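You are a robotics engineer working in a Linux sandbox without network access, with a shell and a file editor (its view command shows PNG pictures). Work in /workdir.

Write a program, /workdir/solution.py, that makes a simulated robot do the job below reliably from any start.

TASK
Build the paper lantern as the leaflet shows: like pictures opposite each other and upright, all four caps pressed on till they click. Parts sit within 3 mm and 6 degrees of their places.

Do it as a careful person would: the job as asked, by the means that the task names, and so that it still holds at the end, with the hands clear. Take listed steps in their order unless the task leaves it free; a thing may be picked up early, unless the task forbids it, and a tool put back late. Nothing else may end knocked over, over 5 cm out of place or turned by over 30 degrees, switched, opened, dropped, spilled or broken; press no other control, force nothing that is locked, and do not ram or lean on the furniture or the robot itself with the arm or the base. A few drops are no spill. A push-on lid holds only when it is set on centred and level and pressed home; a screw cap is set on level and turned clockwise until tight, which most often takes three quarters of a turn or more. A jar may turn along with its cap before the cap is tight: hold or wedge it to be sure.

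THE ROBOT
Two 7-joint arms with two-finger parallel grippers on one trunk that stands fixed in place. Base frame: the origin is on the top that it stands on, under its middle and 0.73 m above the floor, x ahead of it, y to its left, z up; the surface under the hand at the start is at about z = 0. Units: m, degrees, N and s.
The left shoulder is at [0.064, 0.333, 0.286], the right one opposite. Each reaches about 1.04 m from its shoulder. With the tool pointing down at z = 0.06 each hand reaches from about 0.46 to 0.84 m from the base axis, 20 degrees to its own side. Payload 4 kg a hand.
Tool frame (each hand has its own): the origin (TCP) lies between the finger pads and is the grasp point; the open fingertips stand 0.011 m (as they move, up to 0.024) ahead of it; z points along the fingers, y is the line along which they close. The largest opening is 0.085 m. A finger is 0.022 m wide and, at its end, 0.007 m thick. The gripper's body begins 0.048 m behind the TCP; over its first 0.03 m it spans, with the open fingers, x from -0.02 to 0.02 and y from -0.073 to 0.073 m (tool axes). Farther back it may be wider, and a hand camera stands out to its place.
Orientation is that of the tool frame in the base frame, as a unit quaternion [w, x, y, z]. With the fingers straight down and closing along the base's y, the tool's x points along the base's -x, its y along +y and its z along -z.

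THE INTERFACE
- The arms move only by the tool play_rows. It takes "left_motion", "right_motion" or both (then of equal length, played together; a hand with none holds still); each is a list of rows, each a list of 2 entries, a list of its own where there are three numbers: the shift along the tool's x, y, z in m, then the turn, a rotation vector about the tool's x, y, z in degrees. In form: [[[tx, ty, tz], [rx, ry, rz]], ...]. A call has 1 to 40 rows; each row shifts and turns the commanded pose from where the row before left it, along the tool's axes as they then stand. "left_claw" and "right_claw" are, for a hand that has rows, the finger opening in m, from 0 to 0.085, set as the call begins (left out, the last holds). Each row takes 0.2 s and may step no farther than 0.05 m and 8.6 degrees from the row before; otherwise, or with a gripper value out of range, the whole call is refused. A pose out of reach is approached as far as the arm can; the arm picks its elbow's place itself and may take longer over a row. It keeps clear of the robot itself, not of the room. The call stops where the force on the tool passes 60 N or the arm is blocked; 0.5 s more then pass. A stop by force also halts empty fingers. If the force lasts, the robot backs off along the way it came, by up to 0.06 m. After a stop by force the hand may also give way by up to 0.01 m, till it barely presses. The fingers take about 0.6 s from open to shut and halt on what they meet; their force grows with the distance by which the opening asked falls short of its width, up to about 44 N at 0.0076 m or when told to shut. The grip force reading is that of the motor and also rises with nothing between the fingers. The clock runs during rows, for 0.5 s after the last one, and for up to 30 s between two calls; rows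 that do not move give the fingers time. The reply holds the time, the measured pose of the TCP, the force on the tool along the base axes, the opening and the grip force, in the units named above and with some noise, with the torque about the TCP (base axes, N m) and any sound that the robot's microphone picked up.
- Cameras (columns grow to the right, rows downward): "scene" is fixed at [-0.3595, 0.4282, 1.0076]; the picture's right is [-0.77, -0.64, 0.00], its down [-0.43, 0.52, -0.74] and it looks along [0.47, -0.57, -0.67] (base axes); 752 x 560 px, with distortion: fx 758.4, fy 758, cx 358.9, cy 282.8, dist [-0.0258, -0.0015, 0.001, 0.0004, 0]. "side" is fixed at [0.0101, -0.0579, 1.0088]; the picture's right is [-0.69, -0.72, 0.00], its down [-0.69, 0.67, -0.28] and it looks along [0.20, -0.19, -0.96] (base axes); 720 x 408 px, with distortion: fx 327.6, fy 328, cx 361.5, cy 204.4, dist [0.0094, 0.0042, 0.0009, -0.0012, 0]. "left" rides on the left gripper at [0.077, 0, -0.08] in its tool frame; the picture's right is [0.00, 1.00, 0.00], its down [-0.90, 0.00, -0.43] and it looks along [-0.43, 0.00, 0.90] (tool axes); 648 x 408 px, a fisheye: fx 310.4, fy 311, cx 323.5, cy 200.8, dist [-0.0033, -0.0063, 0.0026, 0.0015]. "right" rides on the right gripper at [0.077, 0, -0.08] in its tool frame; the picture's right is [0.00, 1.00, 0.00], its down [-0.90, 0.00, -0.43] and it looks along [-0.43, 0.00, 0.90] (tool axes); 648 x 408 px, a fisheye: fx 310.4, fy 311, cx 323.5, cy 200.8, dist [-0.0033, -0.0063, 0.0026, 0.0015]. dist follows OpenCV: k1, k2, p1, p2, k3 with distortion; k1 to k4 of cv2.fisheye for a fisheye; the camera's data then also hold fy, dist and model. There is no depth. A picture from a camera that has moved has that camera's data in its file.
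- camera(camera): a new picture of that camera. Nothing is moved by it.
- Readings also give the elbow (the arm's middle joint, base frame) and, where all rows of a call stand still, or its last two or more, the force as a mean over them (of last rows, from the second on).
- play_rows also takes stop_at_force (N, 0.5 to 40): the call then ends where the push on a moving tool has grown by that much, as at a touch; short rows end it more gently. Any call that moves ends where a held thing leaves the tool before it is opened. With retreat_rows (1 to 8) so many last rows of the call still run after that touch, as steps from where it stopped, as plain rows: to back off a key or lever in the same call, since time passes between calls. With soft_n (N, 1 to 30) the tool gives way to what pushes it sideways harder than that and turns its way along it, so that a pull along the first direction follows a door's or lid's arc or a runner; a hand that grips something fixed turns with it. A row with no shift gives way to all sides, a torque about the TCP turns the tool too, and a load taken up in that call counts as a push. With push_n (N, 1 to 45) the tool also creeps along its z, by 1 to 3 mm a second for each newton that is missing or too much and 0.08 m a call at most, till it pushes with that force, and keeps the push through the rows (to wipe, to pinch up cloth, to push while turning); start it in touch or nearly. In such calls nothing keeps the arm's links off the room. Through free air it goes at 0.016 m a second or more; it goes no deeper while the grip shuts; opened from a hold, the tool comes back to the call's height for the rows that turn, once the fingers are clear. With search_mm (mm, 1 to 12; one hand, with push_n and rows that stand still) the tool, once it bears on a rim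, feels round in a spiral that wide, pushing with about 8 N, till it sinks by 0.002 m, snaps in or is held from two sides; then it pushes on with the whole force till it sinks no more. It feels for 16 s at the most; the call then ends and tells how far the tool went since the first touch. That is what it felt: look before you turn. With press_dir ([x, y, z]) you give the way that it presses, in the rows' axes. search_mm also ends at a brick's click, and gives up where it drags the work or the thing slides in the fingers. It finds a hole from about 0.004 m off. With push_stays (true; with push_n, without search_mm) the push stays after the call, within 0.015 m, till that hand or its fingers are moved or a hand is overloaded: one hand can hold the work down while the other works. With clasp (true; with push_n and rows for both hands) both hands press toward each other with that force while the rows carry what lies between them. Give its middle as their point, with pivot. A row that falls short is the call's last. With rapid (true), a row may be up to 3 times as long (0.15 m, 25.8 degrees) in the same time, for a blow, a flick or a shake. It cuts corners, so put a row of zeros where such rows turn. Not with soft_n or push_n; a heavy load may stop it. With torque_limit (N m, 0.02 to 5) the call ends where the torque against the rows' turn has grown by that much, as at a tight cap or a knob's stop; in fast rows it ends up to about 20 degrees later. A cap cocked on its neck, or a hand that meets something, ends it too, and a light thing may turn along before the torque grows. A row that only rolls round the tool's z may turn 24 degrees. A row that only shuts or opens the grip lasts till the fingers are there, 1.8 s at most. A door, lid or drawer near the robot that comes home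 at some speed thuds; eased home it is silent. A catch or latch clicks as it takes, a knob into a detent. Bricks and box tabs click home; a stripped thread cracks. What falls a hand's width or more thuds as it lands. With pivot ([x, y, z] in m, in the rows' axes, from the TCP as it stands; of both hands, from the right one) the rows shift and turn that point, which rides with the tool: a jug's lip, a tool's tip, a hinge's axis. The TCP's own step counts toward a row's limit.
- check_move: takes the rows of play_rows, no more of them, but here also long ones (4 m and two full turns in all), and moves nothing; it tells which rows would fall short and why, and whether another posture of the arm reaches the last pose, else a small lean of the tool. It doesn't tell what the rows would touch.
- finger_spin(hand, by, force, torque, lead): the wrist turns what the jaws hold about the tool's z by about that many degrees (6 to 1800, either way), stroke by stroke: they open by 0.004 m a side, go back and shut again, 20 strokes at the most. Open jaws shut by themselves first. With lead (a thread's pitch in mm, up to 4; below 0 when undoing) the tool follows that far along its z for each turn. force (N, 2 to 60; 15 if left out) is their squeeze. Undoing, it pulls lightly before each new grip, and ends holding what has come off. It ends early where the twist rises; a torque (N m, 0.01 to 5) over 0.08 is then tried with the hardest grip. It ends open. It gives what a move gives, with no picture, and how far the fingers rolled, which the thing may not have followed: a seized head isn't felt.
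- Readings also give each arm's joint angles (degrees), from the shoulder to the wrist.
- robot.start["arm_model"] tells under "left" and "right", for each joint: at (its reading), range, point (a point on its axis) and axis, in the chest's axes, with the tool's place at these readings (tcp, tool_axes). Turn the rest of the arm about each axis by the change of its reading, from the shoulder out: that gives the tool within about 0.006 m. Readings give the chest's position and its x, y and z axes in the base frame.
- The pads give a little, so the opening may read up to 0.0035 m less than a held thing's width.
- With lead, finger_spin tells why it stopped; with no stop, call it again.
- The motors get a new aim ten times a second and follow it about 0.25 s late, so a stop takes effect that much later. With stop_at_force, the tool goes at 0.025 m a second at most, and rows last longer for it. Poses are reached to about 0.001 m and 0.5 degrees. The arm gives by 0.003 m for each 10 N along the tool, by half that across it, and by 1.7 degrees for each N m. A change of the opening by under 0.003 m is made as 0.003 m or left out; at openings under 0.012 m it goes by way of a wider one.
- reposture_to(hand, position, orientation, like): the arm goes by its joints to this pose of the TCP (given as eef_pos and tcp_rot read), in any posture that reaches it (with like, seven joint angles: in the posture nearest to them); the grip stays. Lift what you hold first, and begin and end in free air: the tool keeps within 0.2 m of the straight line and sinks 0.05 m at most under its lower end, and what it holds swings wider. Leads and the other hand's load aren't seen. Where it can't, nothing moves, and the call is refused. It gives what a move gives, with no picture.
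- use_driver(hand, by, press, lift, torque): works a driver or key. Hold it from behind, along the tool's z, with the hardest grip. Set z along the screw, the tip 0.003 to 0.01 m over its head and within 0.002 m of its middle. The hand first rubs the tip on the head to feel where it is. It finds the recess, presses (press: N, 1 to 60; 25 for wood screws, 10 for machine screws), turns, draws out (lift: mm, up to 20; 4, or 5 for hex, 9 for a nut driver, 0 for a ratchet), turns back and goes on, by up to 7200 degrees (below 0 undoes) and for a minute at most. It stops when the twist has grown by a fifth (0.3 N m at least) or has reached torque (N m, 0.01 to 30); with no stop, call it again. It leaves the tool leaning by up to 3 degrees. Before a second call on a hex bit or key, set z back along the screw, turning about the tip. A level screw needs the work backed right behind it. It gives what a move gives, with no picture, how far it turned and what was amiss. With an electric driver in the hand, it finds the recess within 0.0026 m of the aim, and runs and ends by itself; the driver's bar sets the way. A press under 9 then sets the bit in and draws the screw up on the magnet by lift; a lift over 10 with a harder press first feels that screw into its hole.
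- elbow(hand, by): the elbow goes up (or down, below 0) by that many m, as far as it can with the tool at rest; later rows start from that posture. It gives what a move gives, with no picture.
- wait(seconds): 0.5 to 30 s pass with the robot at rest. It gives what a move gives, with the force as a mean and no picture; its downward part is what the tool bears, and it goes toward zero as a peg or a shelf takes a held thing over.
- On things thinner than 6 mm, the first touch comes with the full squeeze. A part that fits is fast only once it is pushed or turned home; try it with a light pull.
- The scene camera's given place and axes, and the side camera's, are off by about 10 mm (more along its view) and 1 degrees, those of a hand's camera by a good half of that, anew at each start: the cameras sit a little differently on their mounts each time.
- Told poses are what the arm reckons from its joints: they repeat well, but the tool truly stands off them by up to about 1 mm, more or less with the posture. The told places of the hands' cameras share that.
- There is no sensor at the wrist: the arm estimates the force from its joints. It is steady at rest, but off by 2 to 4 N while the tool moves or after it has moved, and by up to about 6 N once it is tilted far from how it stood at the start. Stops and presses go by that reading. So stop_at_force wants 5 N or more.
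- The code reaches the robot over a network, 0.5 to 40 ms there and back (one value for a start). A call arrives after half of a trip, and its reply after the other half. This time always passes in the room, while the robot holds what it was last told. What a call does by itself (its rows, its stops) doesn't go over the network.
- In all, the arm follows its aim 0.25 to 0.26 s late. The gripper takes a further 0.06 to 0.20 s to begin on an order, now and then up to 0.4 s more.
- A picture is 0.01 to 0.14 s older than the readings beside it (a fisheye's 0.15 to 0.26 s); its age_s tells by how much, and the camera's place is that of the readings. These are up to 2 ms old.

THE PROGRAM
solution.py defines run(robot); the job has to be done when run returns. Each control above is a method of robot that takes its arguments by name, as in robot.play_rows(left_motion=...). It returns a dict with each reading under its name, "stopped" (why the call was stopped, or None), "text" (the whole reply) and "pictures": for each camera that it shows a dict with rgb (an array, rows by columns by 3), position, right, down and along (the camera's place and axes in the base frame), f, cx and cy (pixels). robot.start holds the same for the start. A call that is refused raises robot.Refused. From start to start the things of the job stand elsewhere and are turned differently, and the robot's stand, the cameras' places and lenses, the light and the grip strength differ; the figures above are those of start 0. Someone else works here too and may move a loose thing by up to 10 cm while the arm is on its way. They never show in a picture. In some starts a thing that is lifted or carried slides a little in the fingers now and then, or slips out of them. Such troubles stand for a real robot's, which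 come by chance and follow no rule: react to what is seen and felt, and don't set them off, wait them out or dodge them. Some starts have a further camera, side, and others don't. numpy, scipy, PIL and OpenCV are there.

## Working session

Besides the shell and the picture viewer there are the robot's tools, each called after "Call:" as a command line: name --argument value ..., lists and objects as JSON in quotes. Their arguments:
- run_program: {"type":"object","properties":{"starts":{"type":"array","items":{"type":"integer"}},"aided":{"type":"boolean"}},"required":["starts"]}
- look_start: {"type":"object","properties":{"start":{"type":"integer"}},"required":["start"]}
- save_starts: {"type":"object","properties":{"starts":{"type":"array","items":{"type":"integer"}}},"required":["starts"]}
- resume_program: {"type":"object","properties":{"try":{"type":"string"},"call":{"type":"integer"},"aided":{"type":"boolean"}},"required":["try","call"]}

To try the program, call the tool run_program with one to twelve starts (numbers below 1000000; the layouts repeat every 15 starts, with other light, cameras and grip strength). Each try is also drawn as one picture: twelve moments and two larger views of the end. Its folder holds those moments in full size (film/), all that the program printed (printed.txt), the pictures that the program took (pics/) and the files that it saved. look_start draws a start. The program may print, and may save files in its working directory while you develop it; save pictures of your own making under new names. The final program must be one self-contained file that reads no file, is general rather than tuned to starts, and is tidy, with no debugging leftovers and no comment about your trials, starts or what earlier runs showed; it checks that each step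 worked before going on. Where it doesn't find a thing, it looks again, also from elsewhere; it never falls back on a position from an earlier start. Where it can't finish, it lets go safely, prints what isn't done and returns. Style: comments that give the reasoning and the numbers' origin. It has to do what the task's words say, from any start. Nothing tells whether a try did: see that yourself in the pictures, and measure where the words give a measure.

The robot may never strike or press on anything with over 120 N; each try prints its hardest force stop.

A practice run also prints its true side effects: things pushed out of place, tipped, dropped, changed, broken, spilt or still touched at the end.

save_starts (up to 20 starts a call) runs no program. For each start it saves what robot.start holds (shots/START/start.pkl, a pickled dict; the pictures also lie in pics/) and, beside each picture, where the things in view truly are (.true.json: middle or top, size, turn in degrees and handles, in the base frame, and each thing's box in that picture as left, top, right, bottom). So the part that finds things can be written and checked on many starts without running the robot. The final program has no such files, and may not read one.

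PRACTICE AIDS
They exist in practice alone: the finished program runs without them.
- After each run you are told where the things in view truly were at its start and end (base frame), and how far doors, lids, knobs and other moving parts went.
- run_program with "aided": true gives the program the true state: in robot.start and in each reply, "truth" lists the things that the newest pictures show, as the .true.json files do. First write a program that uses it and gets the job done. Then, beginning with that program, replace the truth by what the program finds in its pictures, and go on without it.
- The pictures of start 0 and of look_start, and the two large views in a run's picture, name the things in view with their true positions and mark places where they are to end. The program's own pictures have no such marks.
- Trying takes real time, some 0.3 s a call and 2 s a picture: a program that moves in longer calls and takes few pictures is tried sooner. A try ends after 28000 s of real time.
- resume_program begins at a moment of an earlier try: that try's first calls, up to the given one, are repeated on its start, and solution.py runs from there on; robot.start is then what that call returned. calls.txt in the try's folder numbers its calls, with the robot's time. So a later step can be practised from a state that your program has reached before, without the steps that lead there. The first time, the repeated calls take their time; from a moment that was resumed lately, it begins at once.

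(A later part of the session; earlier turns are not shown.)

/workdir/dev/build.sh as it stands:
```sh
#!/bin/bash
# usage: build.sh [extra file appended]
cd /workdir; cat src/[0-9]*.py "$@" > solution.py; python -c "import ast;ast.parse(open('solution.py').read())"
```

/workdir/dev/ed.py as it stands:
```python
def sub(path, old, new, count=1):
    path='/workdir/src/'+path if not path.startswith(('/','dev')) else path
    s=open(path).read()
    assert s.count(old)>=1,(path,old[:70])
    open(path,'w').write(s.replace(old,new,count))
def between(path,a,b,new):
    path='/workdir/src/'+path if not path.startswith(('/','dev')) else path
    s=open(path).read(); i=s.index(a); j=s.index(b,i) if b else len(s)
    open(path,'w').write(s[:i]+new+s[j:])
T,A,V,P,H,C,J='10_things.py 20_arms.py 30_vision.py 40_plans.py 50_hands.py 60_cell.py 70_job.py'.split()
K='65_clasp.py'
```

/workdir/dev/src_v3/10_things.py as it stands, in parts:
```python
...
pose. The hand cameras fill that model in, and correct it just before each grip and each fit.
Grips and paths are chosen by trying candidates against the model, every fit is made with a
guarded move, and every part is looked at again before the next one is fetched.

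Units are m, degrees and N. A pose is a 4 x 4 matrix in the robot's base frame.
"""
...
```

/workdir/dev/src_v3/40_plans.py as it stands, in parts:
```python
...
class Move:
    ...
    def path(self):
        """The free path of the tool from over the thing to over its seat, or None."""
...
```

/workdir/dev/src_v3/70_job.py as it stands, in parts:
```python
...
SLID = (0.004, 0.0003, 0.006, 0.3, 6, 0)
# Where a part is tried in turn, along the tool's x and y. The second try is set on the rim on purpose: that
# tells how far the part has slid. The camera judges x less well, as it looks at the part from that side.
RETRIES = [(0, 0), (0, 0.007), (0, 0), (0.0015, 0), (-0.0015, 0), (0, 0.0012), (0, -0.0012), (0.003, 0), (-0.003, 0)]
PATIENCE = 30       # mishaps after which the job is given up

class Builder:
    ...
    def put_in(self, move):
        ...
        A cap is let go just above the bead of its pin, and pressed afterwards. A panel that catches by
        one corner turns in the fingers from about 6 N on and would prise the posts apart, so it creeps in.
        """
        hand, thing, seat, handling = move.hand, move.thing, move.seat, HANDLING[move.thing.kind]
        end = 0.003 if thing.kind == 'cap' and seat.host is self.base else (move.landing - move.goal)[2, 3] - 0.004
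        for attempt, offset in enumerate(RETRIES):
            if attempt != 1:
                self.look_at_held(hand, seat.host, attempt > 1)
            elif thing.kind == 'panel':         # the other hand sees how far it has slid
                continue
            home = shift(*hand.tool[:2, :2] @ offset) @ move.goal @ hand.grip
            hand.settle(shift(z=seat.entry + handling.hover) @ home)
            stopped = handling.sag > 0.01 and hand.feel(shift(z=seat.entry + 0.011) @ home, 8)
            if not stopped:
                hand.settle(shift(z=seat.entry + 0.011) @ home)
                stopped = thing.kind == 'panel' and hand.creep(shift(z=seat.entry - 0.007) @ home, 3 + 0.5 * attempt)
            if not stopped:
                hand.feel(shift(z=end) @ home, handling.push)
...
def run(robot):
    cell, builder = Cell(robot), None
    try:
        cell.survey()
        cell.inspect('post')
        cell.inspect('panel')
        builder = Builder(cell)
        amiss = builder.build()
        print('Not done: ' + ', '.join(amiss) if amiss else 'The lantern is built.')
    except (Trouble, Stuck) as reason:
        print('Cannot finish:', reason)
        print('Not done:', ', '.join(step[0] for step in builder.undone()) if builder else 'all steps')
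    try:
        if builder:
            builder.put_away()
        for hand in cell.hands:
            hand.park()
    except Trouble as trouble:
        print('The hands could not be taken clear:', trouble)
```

```bash
cd /workdir && sed -n '1,44p;66,460p' src/60_cell.py
```

```text
# ------------------------------------------------------------------------------- knowing the table

def modelled(kind, pose=np.eye(4)):
    """A thing at a pose; a rack comes with its four parts."""
    thing = Thing(kind, pose)
    return [thing] + [Thing(part, seat.pose, seat) for part, seats in thing.seats.items() for seat in seats
                      if kind != 'base']


def border_of(table, leaflet):
    """The space beyond the table's edges, up to the height of a railing. A hand may overhang an edge by 0.05 m.

    The edge that the leaflet faces is open, as that is where its reader would stand.
    """
    reach, front = table.solids[0].half[:2] + 0.05, yaw_of(leaflet.pose) - 90 - yaw_of(table.pose)
    return Thing('border', table.pose, solids=[block((1, 3, 0.2), (reach[n % 2] + 0.5, 0, 0), 'table', turn('z', yaw))
                                               for n, yaw in enumerate(QUARTERS) if abs(wrap(yaw - front)) > 45])


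def stands_in(part, seat):
    """Whether a part sits right in a seat, judged at its middle."""
    middle = shift(*place_of(part.solids[0].frame) * (0, 0, 1))
    offs = np.array([step_between(home @ middle, part.pose @ middle) for home in seat.pose @ twins_of(part)])
    return (np.abs(np.c_[offs[:, :3], np.degrees(offs[:, 3:])]) < LEEWAYS.get(part.kind, LEEWAY)).all(1).any()


def groove_signs(views, post, things):
    """For the post's faces toward +x, +y, -x and -y: how much darker the middle is, and how well seen."""
    sums, weights = np.zeros(4), np.zeros(4)
    heights = np.linspace(0.06, SHOULDER - 0.006, 14)
    for view, (number, yaw) in itertools.product(views, enumerate(QUARTERS)):
        face = post.pose @ turn('z', yaw)
        toward = carry(inverse(face), [view.eye])[0]
        facing = toward[0] / np.hypot(*toward[:2])
        points = carry(face, [(0.01, y, z) for z in heights for y in (-0.0066, 0, 0.0066)])
        seen = view.sees(points, things).reshape(-1, 3).all(1)
        if facing > 0.4 and toward[0] > 0.035 and seen.sum() > 2:
            light = np.log(sample(view.image, view.pixels(points).reshape(-1, 3, 2)).mean(-1)[seen])
            weight = facing ** 2 * seen.sum() * toward[0] / length(toward - (0, 0, 0.1)) ** 2
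            sums[number] += weight * np.median(light[:, ::2].min(1) - light[:, 1])
            weights[number] += weight
    return sums / np.maximum(weights, 1e-9), weights


class Cell:
    """The robot and what it knows of the table."""

    def __init__(self, robot):
        self.robot, self.readings = robot, robot.start
        self.hands = [Hand(self, side) for side in ('left', 'right')]
        self.things = []
        self.lost = []          # groups of things that are not where they were
        self.fences = {}        # round lost hosts, which are in the way still
        self.doubted = None     # a place that has to be looked at before going on
        self.table = None
        self.border = []        # round the table: what stands beyond it is not known
        self.spots = []         # places of the table that were seen bare
        self.clicks = 0         # how many have been heard

    def call(self, control, **arguments):
        try:
            self.readings = getattr(self.robot, control)(**arguments)
        except self.robot.Refused as refusal:
            raise OutOfReach(f'{control} was refused: {refusal}') from None
        self.clicks += any(line.startswith('heard') and ('snap' in line or 'click' in line)
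                           for line in self.readings['text'].splitlines())
        return self.readings

    def all(self, kind):
        return [thing for thing in self.things if thing.kind == kind]

    def the(self, kind):
        """The only thing of a kind, even while it is lost."""
        return next(thing for thing in itertools.chain(self.things, *self.lost) if thing.kind == kind)

    @property
    def base(self):
        return self.the('base')

    def family(self, host):
        """A thing and the parts that stand in it."""
        return [host] + [thing for thing in self.things if thing.host is host]

    def lose(self, thing):
        """Takes a thing, with what stands in it, out of the model until it is found again."""
        group, thing.seat, thing.strayed = self.family(thing), None, True
        self.things = [other for other in self.things if other not in group]
        self.lost.append(group)
        if thing.seats:         # it may have been moved by 0.1 m
            top = max(carry(member.pose, member.skin())[:, 2].max() for member in group)
            drum = lathe([(thing.radius + 0.1, 0), (thing.radius + 0.1, top)], (0, 0, 0), 'table')
            self.fences[thing] = Thing('fence', thing.pose, solids=[drum])

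    def seat_of(self, part):
        """The seat that a part stands in; where it stands askew, one that only tells how far to lift it."""
        for seat in (seat for host in self.things for seat in host.seats.get(part.kind, ())):
            x, y, z = part.place - place_of(seat.pose)
            if np.hypot(x, y) < 0.015 and stands_in(part, seat):
                return seat
            if np.hypot(x, y) < 0.008 and -0.005 < z < seat.entry and part.pose[2, 2] > 0.9:
                return Seat(seat.host, inverse(seat.host.pose) @ part.pose, seat.entry)
        return None

    def take_seat(self, part):
        """Notes what a part stands in. A seat in the lantern has so little play that it gives the pose."""
        part.seat = self.seat_of(part)
        if part.seat in self.base.seats.get(part.kind, ()):
            part.pose = min(part.seat.pose @ twins_of(part), key=lambda pose: apart(pose, part.pose)[1])

    def has_room(self, thing):
        """Whether a thing can be where it is thought to be: in a seat, or for the most part outside of all others."""
        inside = [solid.holds(carry(inverse(other.pose) @ thing.pose, thing.core()))
                  for other, solid in pieces_of(self.things) if other is not thing]
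        return not inside or np.any(inside, 0).mean() < 0.2 or self.seat_of(thing) is not None

    def stands_out(self, views, group):
        """Whether a find has room and an outline of its own; else it may be a piece of something of its colour."""
        things = [thing for thing in self.things if thing not in group] + group
        return self.has_room(group[0]) and sum(len(outline(view, group, things)[0]) for view in views) > 4 * FEW

    def spare_seats(self, part):
        """Where a part can be set down outside the lantern: in its rack, or on the table."""
        others, handling = [thing for thing in self.things if thing is not part], HANDLING[part.kind]
        for rack in self.all(part.kind + ' rack'):
            for seat in rack.seats[part.kind]:
                if all(length(thing.place - place_of(seat.pose)) > 0.01 for thing in self.things):
                    yield from (Seat(rack, seat.local @ turn('z', yaw), seat.entry)
                                for yaw in (QUARTERS if part.kind == 'post' else [0]))
        for rest in handling.rests:
            rest = max(rest @ turn('z', QUARTERS), key=lambda pose: pose[2, :3] @ part.pose[2, :3])
            rest = shift(z=rest[2, 3]) @ part.laid_flat(rest)
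            rest[:2, 3] -= carry(rest, part.core()).mean(0)[:2]
            skin, taken = carry(rest, part.skin(0.03)), []
            for spot in self.spots:
                if len(taken) < 8 and all(length(spot - other) > 0.1 for other in taken):
                    poses = [on_table(*spot, yaw) for yaw in (range(0, 360, 45) if rest[2, 2] < 0.5 else [0])]
                    poses = [pose for pose in poses if gaps_to(others, carry(pose, skin), 0, table=False).min() > 0.03]
                    taken += [spot] * bool(poses)
                    yield from (Seat(None, pose @ rest, 0.004) for pose in poses)

    def look_round(self, place, distance, bearings, slant=40):
        """Pictures of a place from several sides, by the free hand that has it best within reach."""
        hands = sorted(self.hands, key=lambda hand: abs(length((place - hand.arm.foot)[:2]) - 0.42)
                       + (hand.held is not None))
        views = (next(filter(None, (hand.view_of(place, distance, slant, bearing) for hand in hands)), None)
                 for bearing in bearings)
        return list(filter(None, views))

    # ------------------------------------------------------------------------------ first look

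    def sweep(self, radius, swings):
        """Overhead pictures round the foot of each arm; the long side of a picture lies outward."""
        views = []
        for hand in self.hands:
            for swing in swings:
                try:
                    hand.go(shift(*hand.arm.foot) @ turn('z', swing * hand.outward) @ shift(radius, 0, 0.43)
                            @ turn('z', 90) @ DOWN @ turn('y', 20), FULLY_OPEN if hand.held is None else None)
                except OutOfReach:
                    continue
                views.append(hand.steady_look())
        return [view for view in views if view.useful]

    def search(self, kind, count, views, rough=False):
        """Adds up to count things of a kind to the model: the likeliest whose outlines are there.

        In a rough search the cameras are too far off for outlines, so colour alone counts.
        """
        found, cell = [], 0.012 if kind == 'leaflet' or rough else 0.006 if kind in PERIODS else 0.004
        for pose, score in Map(views, self.things, (0.3, 0), 0.9, cell).candidates(modelled(kind), 2 * count + 1):
            group = modelled(kind, pose)
            if rough:
                found.append((score * filling(views, group, self.things + group)[0], group))
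            elif score > 0.5:
                agrees = best_fit(views, group, self.things + group, [(pose, FLAT, 10)])
                if kind == 'leaflet':       # it covers the same ground either way round
                    ways = [(way, FLAT, 10) for way in group[0].pose @ turn('z', (0, 180))]
                    agrees = best_fit(views, group, self.things + group, ways, bonus=0)
                if agrees > (0.25 if kind == 'leaflet' else 0.4) and self.stands_out(views, group):
                    found.append((score ** 2 * agrees, group))
        for _, group in sorted(found, key=lambda entry: -entry[0]):
            if count and all(length(group[0].place - thing.place) > 0.018 for thing in self.all(kind)):
                self.things += group
                count -= 1

    def large_things(self):
        return [Guess(self.family(thing)) for thing in self.things if thing.kind in PERIODS]

    def level_cameras(self, views):
        """A first calibration: the pictures of the large things have to agree with each other."""
        for kind in PERIODS:
            self.search(kind, 1, views, rough=True)
        for reach in (24, 12):
            fit(views, self.large_things(), self.things, reach, self.hands)
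        self.things = []

    def survey(self):
        """Finds everything. Large things come first: they calibrate the cameras for the small ones."""
        for hand in self.hands:
            hand.rise()
        for hand in sorted(self.hands, key=lambda hand: -hand.tool[1, 3] * hand.outward):
            hand.park()
        views = []
        for sweep in SWEEPS:
            views += self.sweep(*sweep)
            if self.hands[0].doubt > 0.005:
                self.things = []
                self.level_cameras(views)
            for kind in PERIODS:
                if not self.all(kind):
                    self.search(kind, 1, views)
            if self.all('base'):
                if self.hands[0].doubt > 0.005:
                    self.calibrate(views)
                for kind in KIT:
                    if len(self.all(kind)) < KIT[kind]:
                        self.search(kind, KIT[kind] - len(self.all(kind)), views)
            missing = [kind for kind, count in KIT.items() if len(self.all(kind)) < count]
            if not missing:
                self.table = Map(views, self.things, (0.3, 0), 1.1, 0.01).table()
                self.border = [border_of(self.table, self.the('leaflet'))]
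                self.spots = Map(views, [], (0.4, 0), 0.6, 0.02).bare_spots()
                return
        raise Stuck('not found: ' + ', '.join(missing))

    def calibrate(self, overview):
        """Finds how the cameras really sit on the hands.

        Rolling the wrist swings a mount's error round while the things stay put, which tells the
        two apart; two distances tell a shift of the camera from a tilt.
        """
        fit(overview, self.large_things(), self.things, 10, self.hands)
        flat = [Guess([thing]) for thing in self.all('base') + self.all('crown')]
        for hand in self.hands[::-1]:
            target = self.base.place + (0, 0, BASE_TOP)
            views = [hand.view_of(target, distance, roll=roll) for distance, roll in
                     ((0.27, 130), (0.13, 135), (0.13, 45), (0.13, -45), (0.13, -135), (0.27, -50))]
            overview += filter(None, views)
            for reach in (12, 5):
                fit([view for view in overview if view.hand is hand], flat, self.things, reach, [hand])
            hand.doubt = 0.003
        fit(overview, self.large_things(), self.things, 8)

    def inspect(self, kind):
        """Looks at a rack from its sides until all of its parts are known."""
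        rack, views = self.the(kind + ' rack'), []
        for side in (45, 225, 135, 315, 0, 180) if kind == 'post' else (90, 270, 60, 240, 120, 300):
            views += self.look_round(rack.place + (0, 0, 0.11), 0.14, [yaw_of(rack.pose) + side], 45)
            if not self.verify(views, rack):
                self.review(rack.place)
                views = []
            if len(views) > 1:
                fit(views, [Guess([rack])] + [Guess([part], PLAY[kind], part.pose) for part in self.all(kind)],
                    self.things)
                unread = [part for part in self.all(kind) if not self.read(views, part)]
                pictures = [part.picture for part in self.all(kind) if part not in unread]
                if kind == 'panel' and len(unread) == 1 and len(set(pictures)) == 2:
                    unread.pop().picture = min(pictures, key=pictures.count)        # there are two of each
                if not unread:
                    return
        raise Stuck(f'could not tell the {kind}s apart')

    def read(self, views, part):
        """Reads which way round a post stands, or what a panel shows and which way up. Tells whether that is sure."""
        if part.kind == 'post':
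            signs, weights = groove_signs(views, part, self.things)
            votes = np.clip(signs / GROOVE_DARK - 1, -1, 1) * weights / (weights + 5)
            scores = votes + np.roll(votes, -1)
            certain = np.diff(np.sort(scores))[-1] > 0.5
            part.pose = part.pose @ turn('z', 90 * scores.argmax() * certain)
            return certain
        if part.kind == 'panel':
            picture, upright = picture_on(views, part, self.things)
            part.picture = picture or part.picture
            if part.strayed and upright < 0:
                part.pose = part.pose @ shift(z=PANEL_HEIGHT) @ turn('y', 180)
            return abs(upright) > 6 if part.strayed else picture is not None
        return True

    # ----------------------------------------------------------------------------- second looks

    def verify(self, views, thing):
        """Corrects a thing by pictures, and tells whether it is still there; if not, it is lost.

        What the pictures show too little of is left as it is. A dark part on the dark crown or base
        has little outline to agree with.
        """
        group, before = self.family(thing), thing.pose
        if filling(views, group, self.things)[1] < SPECK:
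            return True
        if thing.host is None:
            there = best_fit(views, group, self.things, [(before, STEADY, 5), (before, FLAT, 12)]) > 0.4
        else:
            ways = self.ways_home(thing, before) if thing.host is self.base else [(before, PLAY[thing.kind], 4)]
            score = best_fit(views, group, self.things, ways + [(before, ASKEW, 10)], before, bonus=0.2)
            strict = thing.kind == 'panel' and thing.host is self.base      # askew, most of its face still agrees
            there = score > (0.62 if strict else 0.5 if thing.tone == 'pale' else 0.3)
            if thing.kind == 'post' and not thing.built_in:
                self.read(views, thing)
            self.take_seat(thing)
        if not there:
            self.lose(thing)
        return there

    def review(self, place):
        """Looks again at the loose things round a place, and finds those that are lost.

        What has fallen is sought first, as it may cover things that are still in their places.
        What is built in counts as loose until panels hold the posts and hide the candle.
        """
        views = self.look_round(place * (1, 1, 0) + (0, 0, 0.05), 0.22, (180, 60, 300))
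        walled = any(panel.built_in for panel in self.all('panel'))
        loose = [thing for thing in self.things if (thing.kind in HANDLING or thing.seats)
                 and not (thing.built_in and walled) and all(thing is not hand.held for hand in self.hands)
                 and length((thing.place - place)[:2]) < 0.25]
        self.find_lost(views, [])
        for thing in sorted(loose, key=lambda thing: thing.host is not None):
            if thing in self.things:
                self.verify(views, thing)
        self.find_lost(views, SWEEPS)
        if self.lost:
            raise Stuck(f'a {self.lost[0][0].kind} is nowhere to be seen')
        self.doubted = None

    def find_lost(self, views, sweeps):
        for group in sorted(self.lost, key=lambda group: -group[0].radius):
            if self.find(group, views, sweeps):
                self.lost.remove(group)
                self.fences.pop(group[0], None)

    def find(self, group, views, sweeps):
        """Looks for a lost thing, round its last place and then in sweeps all over; tells whether it was found.

        Only when a clear find cannot be had will a poorer one do.
        """
        thing, last = group[0], group[0].pose
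        for sweep, least in zip((None, *sweeps), (0.6, 0.6, 0.52, 0.45)):
            views = views + self.sweep(*sweep) if sweep else views
            masked = [other for other in self.things
                      if other.tone == thing.tone or other.kind == 'leaflet' or thing.seats]
            area = Map(views, masked, *(((0.3, 0), 0.9, 0.006) if sweep else (place_of(last), 0.3, 0.004)), self.table)
            if thing.seats:
                move_group(group, on_table(0, 0, yaw_of(last) - PERIODS[thing.kind] / 2))
                poses = [pose @ thing.pose for pose, _ in area.candidates(group, 3)]
            else:
                poses = [pose for pose, _, _ in self.ways_home(thing, last)]
                poses += area.landings(thing, self.things, 0.06 if sweep else 0.22)
                if thing.kind == 'cap' and not sweep:
                    poses.append(self.on_crown(views, thing))
            self.things += group
            found = False
            try:
                tried = [(self.try_at(views, group, pose), thing.pose) for pose in poses]
                for score, pose in sorted(tried, key=lambda pair: -pair[0]):
                    move_group(group, pose)
                    if found := score > 0.25 and self.has_room(thing) and self.confirm(group, least):
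                        return True
            finally:
                if not found:
                    self.things = [other for other in self.things if other not in group]
                    move_group(group, last)
        return False

    def ways_home(self, part, pose):
        """Ways to fit a part had it dropped from a pose straight into a free seat."""
        return [(min(seat.pose @ turn('z', QUARTERS), key=lambda home: apart(home, pose)[1]),
                 SNUG if host is self.base else PLAY[part.kind], 4)
                for host in self.things for seat in host.seats.get(part.kind, ())
                if length((seat.pose - pose)[:2, 3]) < 0.015
                and all(other.seat is not seat for other in self.things if other is not part)]

    def on_crown(self, views, cap):
        """The likeliest pose of a cap had it fallen onto the crown, where its colour does not give it away."""
        poses = self.the('crown').pose @ on_bars(*np.arange(-0.06, 0.06, 0.01)) @ shift(z=CROWN_THICK / 2)
        ways = [(pose, FLAT, 6) for pose in poses
                if all(length(place_of(pose) - other.place) > 0.025 for other in self.all('cap'))]
        best_fit(views, [cap], self.things + [cap], ways, bonus=0)
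        return cap.pose

    def try_at(self, views, group, pose):
        """Fits a thing near a pose, in each attitude that it could be mistaken in, and gives its agreement.

        It lies flat on the table or, a cap, on the crown. Any other pose has to agree better: a little
        if a known thing props it or it rocks on its dome, much if not.
        """
        thing, others, results = group[0], [other for other in self.things if other not in group], []
        middle = shift(*place_of(thing.solids[0].frame))
        about = shift(*place_of(pose @ middle)) if thing.kind == 'cap' else pose @ middle
        if thing.kind in ('crown', 'panel') and pose[2, 2] < 0:     # either way up, these have the same outline
            about = about @ turn('y', 180)
        ground = (CROWN_SEAT + CROWN_THICK) * (thing.kind == 'cap' and pose[2, 3] > CROWN_SEAT)
        for start in about @ np.array(ATTITUDES.get(thing.kind, [np.eye(4)])) @ inverse(middle):
            flat = shift(z=ground) @ thing.laid_flat(start)
            results.append((best_fit(views, group, self.things, [(flat, FLAT, 12)]), thing.pose))
            if not thing.seats and results[-1][0] < 0.8:
                score = best_fit(views, group, self.things, [(start, FREE, 12)])
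                propped = gaps_to(others, carry(thing.pose, thing.skin(0.008)), 0, table=False).min() < 0.004
                rocks = thing.kind == 'cap' and thing.pose[2, 2] < -0.25 and thing.lowest < ground + 0.002
                if thing.lowest > -0.002:
                    results.append((score - (0.05 if propped or rocks else 0.2), thing.pose))
        score, pose = max(results, key=lambda result: result[0])
        if ways := self.ways_home(thing, pose):
            seated = best_fit(views, group, self.things, ways, pose)
            if seated > score - 0.15:       # a seat draws in what falls close to it
                return seated
        move_group(group, pose)
        return score

    def confirm(self, group, least):
        """Takes close pictures of a thing that seems to be found, and tells whether it is that thing."""
        thing = group[0]
        across = np.degrees(np.arctan2(thing.pose[1, 2], thing.pose[0, 2])) + 90
        distance = 0.28 if thing.seats else 0.11 if thing.kind == 'cap' else 0.15
        views = self.look_round(thing.middle, distance, across + np.array(QUARTERS))
        if self.try_at(views, group, thing.pose) < least or not self.stands_out(views, group):
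            return False
        for bearing in (45, 225, 135, 315):
            if not self.read(views, thing):
                views += self.look_round(thing.middle, 0.12, [across + bearing], 55)
        self.take_seat(thing)
        return True


END_FOR_END = [np.eye(4), turn('x', 180)]
ATTITUDES = {'post': END_FOR_END, 'candle': END_FOR_END,        # a cap is nearly a ball to the cameras
             'cap': END_FOR_END + [turn('z', yaw + tilt) @ turn('x', tilt)
                                   for tilt, step in ((90, 45), (118, 45), (150, 90)) for yaw in range(0, 360, step)]}
KIT = {'leaflet': 1, 'panel rack': 1, 'post rack': 1, 'base': 1, 'crown': 1, 'candle': 1, 'cap': 4}
SWEEPS = [(0.36, (-62, -20, 25, 70)), (0.5, (-40, 0, 45, 90)), (0.27, (-70, -35, 5, 50, 110))]     # radius, swings
SNUG = (0.0007, 0.0007, 0.0003, 0.5, 0.5, 0.7)      # the play of a part in the lantern
ASKEW = (0.002, 0.002, 0.006, 3, 3, 3)      # a part that did not go home
# How far a part may seem to be off in its seat. A cap stands 2 mm proud until it is pressed. A panel's
# foot lies in shade, which blurs its height and its lean; between two posts it can only be in their grooves.
LEEWAY = (0.003, 0.003, 0.003, 5, 5, 5)
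LEEWAYS = {'cap': (0.003, 0.003, 0.006, 5, 5, 5), 'panel': (0.004, 0.004, 0.008, 10, 5, 5)}
GROOVE_DARK = 0.4       # about half of what a groove is darker than the wood beside it, as a logarithm
PLAY = {'post': (0.001, 0.001, 0, 0.7, 0.7, 2), 'panel': (0.002, 0.001, 0, 2, 0, 0.7)}      # in their racks
```

```bash
cd /workdir && cat > /tmp/e.py <<'EOF'
import sys; sys.path.insert(0,'dev')
from ed import *
sub(J,'''# Where a part is tried in turn, along the tool's x and y. The second try is set on the rim on purpose: that
# tells how far the part has slid. The camera judges x less well, as it looks at the part from that side.
''','''# Where a part is tried in turn, along the tool's x and y. The second try is set on the rim on purpose: that
# tells how far the part has slid (a panel is spared it, as the other hand sees that). The camera judges x
# less well, as it looks at the part from that side.
''')
sub(J,'''            elif thing.kind == 'panel':         # the other hand sees how far it has slid
''','''            elif thing.kind == 'panel':
''')
sub(J,'''    except (Trouble, Stuck) as reason:
''','''    except Exception as reason:         # whatever ended the job, the hands have to let go safely
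''')
sub(T,'''Grips and paths are chosen by trying candidates against the model, every fit is made with a
guarded move, and every part is looked at again before the next one is fetched.
''','''Grips and paths are chosen by trying candidates against the model, every fit is made with a
guarded move, and every part is looked at again before the next one is fetched. A part that has
been moved, has slid in the fingers or has fallen is looked for, and gripped anew as it lies.
''')
EOF
python /tmp/e.py; cat dev/trace.py | head -60
```

```text
# ===== development tracing =====
import pickle as _pk, time as _tm, sys as _sys
np.set_printoptions(precision=3, suppress=True, linewidth=220)
_LOG = {'shots': [], 'truth': None, 't0': _tm.time(), 'log': open('log.txt', 'w')}
def _wrap(cls, name, after):
    f = getattr(cls, name)
    def g(*a, **k):
        r = f(*a, **k); after(r, *a, **k); return r
    setattr(cls, name, g)
class _Spy:
    def __init__(s, r): s.r = r; s.start = r.start; s.Refused = r.Refused; s.n = 0; s.last = r.start
    def __getattr__(s, name):
        def f(**k):
            s.n += 1
            try: r = getattr(s.r, name)(**k)
            except s.r.Refused as e: print('  REFUSED', name, e); raise
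            if r.get('truth'): _LOG['truth'] = r['truth']
            if name == 'camera':
                d = dict(r['pictures'][k['camera']]); cell = _LOG.get('cell')
                d.update(cam=k['camera'], truth=r.get('truth'), n=s.n, state={a: b for a, b in s.last.items() if a not in ('pictures', 'truth', 'text')},
                         tag='/'.join(_sys._getframe(i).f_code.co_name for i in (3, 4)),
                         things=[(t.kind, t.pose.copy(), t.picture, cell.things.index(t.host) if t.host in cell.things else None) for t in cell.things], mounts=[h.mount.copy() for h in cell.hands],
                         held=[None if h.held is None else cell.things.index(h.held) for h in cell.hands])
                d.pop('rgb'); d['file'] = 'pics/%03d_%s.png' % (s.n, k['camera']); _LOG['shots'].append(d)
            elif name == 'check_move':
                if 'every row is in reach' not in r['text']: print('  [%d] CHECK' % s.n, r['text'][:420].replace('\n', ' | '), 'joints', s.last[list(k)[0].split('_')[0] + '_joint angles'])
            else:
                s.last = r
                h = k.get('hand') or list(k)[0].split('_')[0]
                if h in ('left', 'right'):
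                    rows = k.get(h + '_motion') or []; tot = np.sum([x[0] for x in rows], 0) * 1e3 if rows else ''
                    T = next(x for x in _LOG['cell'].hands if x.side == h); _LOG['cell'].readings = r
                    print(s.n, '%.1f' % r['time_s'], h[0], '<'.join(_sys._getframe(i).f_code.co_name for i in range(3, 8) if _sys._getframe(i).f_code.co_name[0] != '<' and _sys._getframe(i).f_code.co_name != 'play'), len(rows), np.round(tot, 1) if rows else '', k.get(h + '_claw', ''), '->', r[h + '_eef_pos'], 'lean %.1f yaw %.1f' % (lean_of(T.tool), yaw_of(T.tool)),
                          'F', r[h + '_contact_force'], 'op', r[h + '_opening'], r[h + '_grasp_force'], 'q', np.round(r[h + '_joint angles']).astype(int).tolist(), r['stopped'] or '', file=_LOG['log'])
                ex = [l[:110] for l in r['text'].split('\n') if not l.startswith(('left_', 'right_', 'chest', 'time_s', 'stopped', 'head pan')) and 'joints allow a turn' not in l]
                if r['stopped'] or ex:
                    h = k.get('hand') or list(k)[0].split('_')[0]
                    print('  [%d] t=%.1f %s' % (s.n, r['time_s'], name), (r['stopped'] or '')[:60], ex, r[h + '_eef_pos'], 'F', r[h + '_contact_force'], r[h + '_opening'], r[h + '_grasp_force'])
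            return r
        return f
_wrap(Cell, '__init__', lambda r, s, robot: _LOG.update(cell=s))
_NAMES = {'base': 'base', 'candle': 'candle', 'post': 'grooved', 'panel': ' panel', 'crown': 'crown', 'cap': 'cap', 'leaflet': 'leaflet', 'panel rack': 'panel rack'}
def _vs(t):
    L = [x for x in _LOG['truth'] or [] if _NAMES.get(t.kind, '?') in x['name']]
    if not L: return ''
    x = min(L, key=lambda x: length(np.array(x['centre']) - t.middle))
    per = {'base': 90, 'crown': 90, 'post': 360, 'leaflet': 360, 'cap': 1, 'candle': 1}.get(t.kind, 180)
    return 'err %s %.1f t%s %s' % (((t.middle - x['centre']) * 1e3).round(1), wrap(yaw_of(t.pose) - x['yaw'], per), x['tilt'], x['name'].split()[0] if t.kind == 'panel' else '')
_best_fit = best_fit
def best_fit(views, group, things, ways, *a, **k):
    old = group[0].middle, group[0].pose
    r = _best_fit(views, group, things, ways, *a, **k)
    who = _sys._getframe(1).f_code.co_name
    if who in ('verify', 'try_at'):
        f = _sys._getframe(2)
        while f.f_code.co_name[0] == '<': f = f.f_back
        who = f.f_code.co_name
    print('    [%d] %s %s(%d) %.2f by %s %.1f %s' % (_LOG['spy'].n, who, group[0].kind, len(group), r, ((group[0].middle - old[0]) * 1e3).round(1), apart(old[1], group[0].pose)[1], _vs(group[0])))
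```

```bash
cd /workdir && cat >> dev/trace.py <<'EOF'
import traceback as _tb
def _loud(cls, name):
    f = getattr(cls, name)
    def g(*a, **k):
        try: return f(*a, **k)
        except (Trouble, Stuck): raise
        except Exception: print('BUG', _tb.format_exc()); raise
    setattr(cls, name, g)
_loud(Builder, 'build'); _loud(Cell, 'survey'); _loud(Cell, 'inspect')
EOF
dev/build.sh dev/trace.py; awk 'length>120' src/*.py; python -c "import solution"; rm -f log.txt
```

```text
(no output)
```

Call:
run_program --starts '[2038,2039,2040,2041,2042,2043,2044,2045]' --aided true

```text
start 2038: the program ran to its end; ended at 1096 s after 916 calls; force stops 0; side effects: none; picture: runs/081_start2038/film.png
truly, at the start (base frame, m): lantern base middle [0.419, -0.026, 0.013], turned -153.0 degrees; battery candle middle [0.648, -0.117, 0.036], turned -33.0 degrees; grooved post middle [0.352, 0.154, 0.095], turned 88.0 degrees; grooved post middle [0.354, 0.204, 0.095], turned 178.0 degrees; grooved post middle [0.355, 0.254, 0.095], turned 88.0 degrees; grooved post middle [0.357, 0.304, 0.095], turned -2.0 degrees; toadstool panel middle [0.572, -0.234, 0.071], turned 95.0 degrees; fir panel middle [0.527, -0.238, 0.071], turned 95.0 degrees; toadstool panel middle [0.438, -0.246, 0.071], turned 95.0 degrees; fir panel middle [0.482, -0.242, 0.071], turned 95.0 degrees; crown frame middle [0.546, 0.299, 0.006], turned -64.0 degrees; post cap middle [0.629, 0.075, 0.011], turned -90.0 degrees; post cap middle [0.561, 0.015, 0.011], turned 172.0 degrees; post cap middle [0.609, 0.03, 0.011], turned -119.0 degrees; post cap middle [0.416, 0.284, 0.011], turned -79.0 degrees; post rack middle [0.355, 0.229, 0.012], turned 88.0 degrees
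truly, at the end (base frame, m): lantern base middle [0.419, -0.026, 0.013], turned -153.0 degrees; battery candle middle [0.42, -0.026, 0.052], turned -6.0 degrees; grooved post middle [0.395, -0.104, 0.097], turned 27.0 degrees; grooved post middle [0.444, 0.052, 0.097], turned -151.0 degrees; grooved post middle [0.498, -0.051, 0.097], turned 117.0 degrees; grooved post middle [0.341, -0.001, 0.097], turned -62.0 degrees; toadstool panel middle [0.392, 0.025, 0.091], turned -153.0 degrees; fir panel middle [0.368, -0.052, 0.091], turned 117.0 degrees; toadstool panel middle [0.446, -0.078, 0.091], turned 27.0 degrees; fir panel middle [0.472, 0.001, 0.091], turned 118.0 degrees; crown frame middle [0.419, -0.026, 0.163], turned -63.0 degrees; post cap middle [0.395, -0.104, 0.18], turned -92.0 degrees; post cap middle [0.498, -0.051, 0.18], turned 172.0 degrees; post cap middle [0.341, -0.001, 0.18], turned -93.0 degrees; post cap middle [0.444, 0.052, 0.18], turned -112.0 degrees

start 2039: the program ran to its end; ended at 1143 s after 928 calls; force stops 0; side effects: none; picture: runs/081_start2039/film.png
truly, at the start (base frame, m): lantern base middle [0.49, -0.006, 0.013], turned 79.0 degrees; battery candle middle [0.652, -0.142, 0.036], turned -122.0 degrees; grooved post middle [0.435, 0.176, 0.095], turned 103.0 degrees; grooved post middle [0.424, 0.224, 0.095], turned -167.0 degrees; grooved post middle [0.413, 0.273, 0.095], turned 103.0 degrees; grooved post middle [0.401, 0.322, 0.095], turned 13.0 degrees; toadstool panel middle [0.549, -0.211, 0.071], turned 88.0 degrees; fir panel middle [0.504, -0.209, 0.071], turned 88.0 degrees; toadstool panel middle [0.414, -0.206, 0.071], turned 88.0 degrees; fir panel middle [0.459, -0.207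, 0.071], turned 88.0 degrees; crown frame middle [0.573, 0.262, 0.006], turned -87.0 degrees; post cap middle [0.637, -0.239, 0.011], turned -95.0 degrees; post cap middle [0.618, 0.032, 0.011], turned 27.0 degrees; post cap middle [0.613, 0.093, 0.011], turned 63.0 degrees; post cap middle [0.357, 0.103, 0.011], turned -14.0 degrees; panel rack middle [0.484, -0.208, 0.014], turned 88.0 degrees
truly, at the end (base frame, m): lantern base middle [0.49, -0.006, 0.013], turned 79.0 degrees; battery candle middle [0.491, -0.007, 0.052], turned -109.0 degrees; grooved post middle [0.558, 0.039, 0.097], turned 167.0 degrees; grooved post middle [0.444, 0.062, 0.097], turned -101.0 degrees; grooved post middle [0.422, -0.052, 0.097], turned -10.0 degrees; grooved post middle [0.536, -0.075, 0.097], turned 79.0 degrees; toadstool panel middle [0.547, -0.018, 0.091], turned 79.0 degrees; fir panel middle [0.478, -0.064, 0.091], turned 169.0 degrees; toadstool panel middle [0.433, 0.004, 0.091], turned 79.0 degrees; fir panel middle [0.501, 0.051, 0.091], turned 169.0 degrees; crown frame middle [0.49, -0.007, 0.163], turned 169.0 degrees; post cap middle [0.536, -0.075, 0.18], turned -75.0 degrees; post cap middle [0.444, 0.062, 0.18], turned 14.0 degrees; post cap middle [0.558, 0.039, 0.18], turned 50.0 degrees; post cap middle [0.422, -0.052, 0.18], turned -26.0 degrees

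start 2040: the program ran to its end; ended at 1310 s after 982 calls; force stops 0; side effects: none; picture: runs/081_start2040/film.png
truly, at the start (base frame, m): lantern base middle [0.272, -0.188, 0.013], turned -66.0 degrees; battery candle middle [0.03, -0.193, 0.036], turned 2.0 degrees; grooved post middle [0.342, -0.397, 0.095], turned -106.0 degrees; grooved post middle [0.329, -0.445, 0.095], turned -16.0 degrees; grooved post middle [0.315, -0.493, 0.095], turned -106.0 degrees; grooved post middle [0.301, -0.541, 0.095], turned 164.0 degrees; toadstool panel middle [0.201, 0.03, 0.071], turned -92.0 degrees; fir panel middle [0.246, 0.029, 0.071], turned -92.0 degrees; toadstool panel middle [0.336, 0.026, 0.071], turned -92.0 degrees; fir panel middle [0.291, 0.027, 0.071], turned -92.0 degrees; crown frame middle [0.061, -0.575, 0.006], turned -9.0 degrees; post cap middle [0.059, -0.069, 0.011], turned -114.0 degrees; post cap middle [0.028, -0.255, 0.011], turned 112.0 degrees; post cap middle [0.17, -0.352, 0.011], turned 143.0 degrees; post cap middle [0.141, -0.434, 0.011], turned -18.0 degrees; panel rack middle [0.266, 0.028, 0.014], turned -92.0 degrees
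truly, at the end (base frame, m): lantern base middle [0.272, -0.188, 0.013], turned -66.0 degrees; battery candle middle [0.271, -0.189, 0.052], turned 26.0 degrees; grooved post middle [0.243, -0.265, 0.097], turned 23.0 degrees; grooved post middle [0.195, -0.159, 0.097], turned -65.0 degrees; grooved post middle [0.349, -0.217, 0.097], turned 115.0 degrees; grooved post middle [0.3, -0.111, 0.097], turned -155.0 degrees; toadstool panel middle [0.296, -0.242, 0.091], turned -155.0 degrees; fir panel middle [0.22, -0.211, 0.091], turned -65.0 degrees; toadstool panel middle [0.248, -0.135, 0.091], turned -155.0 degrees; fir panel middle [0.324, -0.164, 0.091], turned -66.0 degrees; crown frame middle [0.272, -0.188, 0.163], turned 25.0 degrees; post cap middle [0.3, -0.111, 0.18], turned -91.0 degrees; post cap middle [0.195, -0.159, 0.18], turned 140.0 degrees; post cap middle [0.349, -0.217, 0.18], turned 166.0 degrees; post cap middle [0.243, -0.265, 0.18], turned 6.0 degrees

start 2041: the program ran to its end; ended at 1257 s after 980 calls; force stops 0; side effects: none; picture: runs/081_start2041/film.png
truly, at the start (base frame, m): lantern base middle [0.276, -0.162, 0.013], turned -162.0 degrees; battery candle middle [0.104, -0.151, 0.036], turned -104.0 degrees; grooved post middle [0.331, -0.324, 0.095], turned -106.0 degrees; grooved post middle [0.317, -0.372, 0.095], turned -16.0 degrees; grooved post middle [0.303, -0.42, 0.095], turned -106.0 degrees; grooved post middle [0.289, -0.468, 0.095], turned 164.0 degrees; toadstool panel middle [0.206, 0.139, 0.071], turned -90.0 degrees; fir panel middle [0.251, 0.139, 0.071], turned -90.0 degrees; toadstool panel middle [0.341, 0.139, 0.071], turned -90.0 degrees; fir panel middle [0.296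, 0.139, 0.071], turned -90.0 degrees; crown frame middle [0.094, -0.49, 0.006], turned 14.0 degrees; post cap middle [0.126, -0.009, 0.011], turned -177.0 degrees; post cap middle [0.099, 0.167, 0.011], turned 59.0 degrees; post cap middle [0.09, 0.031, 0.011], turned -101.0 degrees; post cap middle [0.049, -0.189, 0.011], turned -118.0 degrees; paper lantern leaflet middle [0.515, -0.074, 0.133], turned -86.0 degrees
truly, at the end (base frame, m): lantern base middle [0.276, -0.162, 0.013], turned -162.0 degrees; battery candle middle [0.276, -0.162, 0.052], turned -85.0 degrees; grooved post middle [0.203, -0.125, 0.097], turned -72.0 degrees; grooved post middle [0.239, -0.235, 0.097], turned 18.0 degrees; grooved post middle [0.349, -0.2, 0.097], turned 108.0 degrees; grooved post middle [0.314, -0.089, 0.097], turned -162.0 degrees; toadstool panel middle [0.258, -0.107, 0.091], turned -162.0 degrees; fir panel middle [0.331, -0.144, 0.091], turned -72.0 degrees; toadstool panel middle [0.294, -0.217, 0.091], turned -162.0 degrees; fir panel middle [0.221, -0.18, 0.091], turned -72.0 degrees; crown frame middle [0.277, -0.162, 0.163], turned 18.0 degrees; post cap middle [0.349, -0.2, 0.18], turned -158.0 degrees; post cap middle [0.314, -0.089, 0.18], turned 14.0 degrees; post cap middle [0.203, -0.125, 0.18], turned -114.0 degrees; post cap middle [0.239, -0.235, 0.18], turned -101.0 degrees

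start 2042: the program ran to its end; ended at 1130 s after 937 calls; force stops 0; side effects: none; picture: runs/081_start2042/film.png
truly, at the start (base frame, m): lantern base middle [0.348, 0.228, 0.013], turned 96.0 degrees; battery candle middle [0.283, 0.047, 0.036], turned 121.0 degrees; grooved post middle [0.385, 0.414, 0.095], turned 47.0 degrees; grooved post middle [0.419, 0.451, 0.095], turned 137.0 degrees; grooved post middle [0.453, 0.488, 0.095], turned 47.0 degrees; grooved post middle [0.487, 0.524, 0.095], turned -43.0 degrees; toadstool panel middle [0.211, 0.09, 0.071], turned 53.0 degrees; fir panel middle [0.175, 0.117, 0.071], turned 53.0 degrees; toadstool panel middle [0.104, 0.172, 0.071], turned 53.0 degrees; fir panel middle [0.14, 0.145, 0.071], turned 53.0 degrees; crown frame middle [0.712, 0.42, 0.006], turned -63.0 degrees; post cap middle [0.566, 0.173, 0.011], turned 19.0 degrees; post cap middle [0.456, 0.119, 0.011], turned 53.0 degrees; post cap middle [0.443, 0.371, 0.011], turned -121.0 degrees; post cap middle [0.632, 0.243, 0.011], turned -62.0 degrees; paper lantern leaflet middle [0.262, 0.535, 0.133], turned 37.0 degrees
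truly, at the end (base frame, m): lantern base middle [0.348, 0.228, 0.013], turned 96.0 degrees; battery candle middle [0.349, 0.228, 0.052], turned 127.0 degrees; grooved post middle [0.412, 0.176, 0.097], turned 96.0 degrees; grooved post middle [0.297, 0.164, 0.097], turned 6.0 degrees; grooved post middle [0.285, 0.279, 0.097], turned -83.0 degrees; grooved post middle [0.4, 0.292, 0.097], turned -174.0 degrees; toadstool panel middle [0.342, 0.286, 0.091], turned 6.0 degrees; fir panel middle [0.406, 0.234, 0.091], turned 96.0 degrees; toadstool panel middle [0.354, 0.171, 0.091], turned -174.0 degrees; fir panel middle [0.29, 0.222, 0.091], turned 96.0 degrees; crown frame middle [0.348, 0.228, 0.163], turned -84.0 degrees; post cap middle [0.285, 0.279, 0.18], turned 25.0 degrees; post cap middle [0.412, 0.176, 0.18], turned 59.0 degrees; post cap middle [0.4, 0.292, 0.18], turned -146.0 degrees; post cap middle [0.297, 0.164, 0.18], turned -87.0 degrees; paper lantern leaflet middle [0.262, 0.535, 0.133], turned 37.0 degrees

start 2043: the program ran to its end; ended at 1155 s after 935 calls; force stops 0; side effects: none; picture: runs/081_start2043/film.png
truly, at the start (base frame, m): lantern base middle [0.468, 0.016, 0.013], turned 157.0 degrees; battery candle middle [0.621, -0.165, 0.036], turned -122.0 degrees; grooved post middle [0.37, 0.16, 0.095], turned 90.0 degrees; grooved post middle [0.37, 0.21, 0.095], turned -180.0 degrees; grooved post middle [0.37, 0.26, 0.095], turned 90.0 degrees; grooved post middle [0.37, 0.31, 0.095], turned 0.0 degrees; toadstool panel middle [0.506, -0.322, 0.071], turned 57.0 degrees; fir panel middle [0.468, -0.297, 0.071], turned 57.0 degrees; toadstool panel middle [0.393, -0.249, 0.071], turned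 57.0 degrees; fir panel middle [0.431, -0.273, 0.071], turned 57.0 degrees; crown frame middle [0.51, 0.35, 0.006], turned 96.0 degrees; post cap middle [0.639, 0.172, 0.011], turned 50.0 degrees; post cap middle [0.618, -0.009, 0.011], turned 107.0 degrees; post cap middle [0.409, -0.129, 0.011], turned -164.0 degrees; post cap middle [0.636, 0.055, 0.011], turned 165.0 degrees; panel rack middle [0.451, -0.286, 0.014], turned 57.0 degrees
truly, at the end (base frame, m): lantern base middle [0.468, 0.016, 0.013], turned 157.0 degrees; grooved post middle [0.391, -0.014, 0.097], turned -24.0 degrees; grooved post middle [0.437, 0.092, 0.097], turned -114.0 degrees; grooved post middle [0.544, 0.046, 0.097], turned 157.0 degrees; grooved post middle [0.498, -0.061, 0.097], turned 65.0 degrees; toadstool panel middle [0.521, -0.008, 0.091], turned 67.0 degrees; fir panel middle [0.444, -0.037, 0.091], turned 156.0 degrees; toadstool panel middle [0.414, 0.039, 0.091], turned 67.0 degrees; fir panel middle [0.49, 0.069, 0.091], turned 156.0 degrees; crown frame middle [0.467, 0.015, 0.163], turned 67.0 degrees; post cap middle [0.437, 0.092, 0.18], turned 27.0 degrees; post cap middle [0.498, -0.061, 0.18], turned 113.0 degrees; post cap middle [0.391, -0.014, 0.18], turned -156.0 degrees; post cap middle [0.543, 0.046, 0.182], turned 172.0 degrees

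start 2044: the program ran to its end; ended at 1247 s after 976 calls; force stops 0; side effects: none; picture: runs/081_start2044/film.png
truly, at the start (base frame, m): lantern base middle [0.105, -0.169, 0.013], turned -96.0 degrees; battery candle middle [-0.049, -0.154, 0.036], turned 4.0 degrees; grooved post middle [0.178, -0.407, 0.095], turned -61.0 degrees; grooved post middle [0.202, -0.451, 0.095], turned 29.0 degrees; grooved post middle [0.226, -0.495, 0.095], turned -61.0 degrees; grooved post middle [0.25, -0.538, 0.095], turned -151.0 degrees; toadstool panel middle [0.098, 0.025, 0.071], turned -92.0 degrees; fir panel middle [0.143, 0.023, 0.071], turned -92.0 degrees; toadstool panel middle [0.233, 0.02, 0.071], turned -92.0 degrees; fir panel middle [0.188, 0.022, 0.071], turned -92.0 degrees; crown frame middle [0.032, -0.529, 0.006], turned 106.0 degrees; post cap middle [-0.027, -0.314, 0.011], turned -84.0 degrees; post cap middle [0.26, -0.26, 0.011], turned 152.0 degrees; post cap middle [0.247, -0.12, 0.011], turned 151.0 degrees; post cap middle [-0.108, -0.333, 0.011], turned -5.0 degrees; paper lantern leaflet middle [0.407, -0.204, 0.133], turned -90.0 degrees
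truly, at the end (base frame, m): lantern base middle [0.105, -0.169, 0.013], turned -96.0 degrees; battery candle middle [0.105, -0.169, 0.052], turned 27.0 degrees; grooved post middle [0.041, -0.22, 0.097], turned -6.0 degrees; grooved post middle [0.169, -0.118, 0.097], turned 174.0 degrees; grooved post middle [0.157, -0.233, 0.097], turned 84.0 degrees; grooved post middle [0.054, -0.106, 0.097], turned -96.0 degrees; toadstool panel middle [0.048, -0.163, 0.091], turned -96.0 degrees; fir panel middle [0.111, -0.111, 0.091], turned 174.0 degrees; toadstool panel middle [0.163, -0.175, 0.091], turned -96.0 degrees; fir panel middle [0.099, -0.226, 0.091], turned 174.0 degrees; crown frame middle [0.106, -0.17, 0.163], turned -96.0 degrees; post cap middle [0.041, -0.22, 0.18], turned -59.0 degrees; post cap middle [0.156, -0.233, 0.18], turned 144.0 degrees; post cap middle [0.169, -0.118, 0.18], turned 143.0 degrees; post cap middle [0.054, -0.106, 0.18], turned -70.0 degrees

start 2045: the program ran to its end; ended at 1096 s after 918 calls; force stops 0; side effects: none; picture: runs/081_start2045/film.png
truly, at the start (base frame, m): lantern base middle [0.403, 0.237, 0.013], turned -160.0 degrees; battery candle middle [0.371, -0.004, 0.036], turned -135.0 degrees; grooved post middle [0.453, 0.424, 0.095], turned 49.0 degrees; grooved post middle [0.486, 0.462, 0.095], turned 139.0 degrees; grooved post middle [0.519, 0.499, 0.095], turned 49.0 degrees; grooved post middle [0.553, 0.537, 0.095], turned -41.0 degrees; toadstool panel middle [0.242, 0.024, 0.071], turned 64.0 degrees; fir panel middle [0.201, 0.044, 0.071], turned 64.0 degrees; toadstool panel middle [0.12, 0.083, 0.071], turned 64.0 degrees; fir panel middle [0.16, 0.063, 0.071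], turned 64.0 degrees; crown frame middle [0.689, 0.441, 0.006], turned -24.0 degrees; post cap middle [0.221, 0.211, 0.011], turned -88.0 degrees; post cap middle [0.452, 0.093, 0.011], turned 66.0 degrees; post cap middle [0.507, 0.322, 0.011], turned -109.0 degrees; post cap middle [0.468, 0.043, 0.011], turned -26.0 degrees; paper lantern leaflet middle [0.259, 0.551, 0.133], turned 36.0 degrees
truly, at the end (base frame, m): lantern base middle [0.403, 0.237, 0.013], turned -160.0 degrees; battery candle middle [0.404, 0.238, 0.052], turned -116.0 degrees; grooved post middle [0.477, 0.201, 0.097], turned 109.0 degrees; grooved post middle [0.439, 0.311, 0.097], turned -161.0 degrees; grooved post middle [0.368, 0.163, 0.097], turned 20.0 degrees; grooved post middle [0.329, 0.272, 0.097], turned -72.0 degrees; toadstool panel middle [0.384, 0.291, 0.091], turned -160.0 degrees; fir panel middle [0.457, 0.256, 0.091], turned 110.0 degrees; toadstool panel middle [0.423, 0.182, 0.091], turned -161.0 degrees; fir panel middle [0.348, 0.217, 0.091], turned 110.0 degrees; crown frame middle [0.404, 0.237, 0.163], turned -71.0 degrees; post cap middle [0.329, 0.272, 0.18], turned -100.0 degrees; post cap middle [0.368, 0.163, 0.18], turned 51.0 degrees; post cap middle [0.439, 0.311, 0.18], turned -119.0 degrees; post cap middle [0.477, 0.201, 0.18], turned -6.0 degrees; paper lantern leaflet middle [0.259, 0.551, 0.133], turned 36.0 degrees
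```

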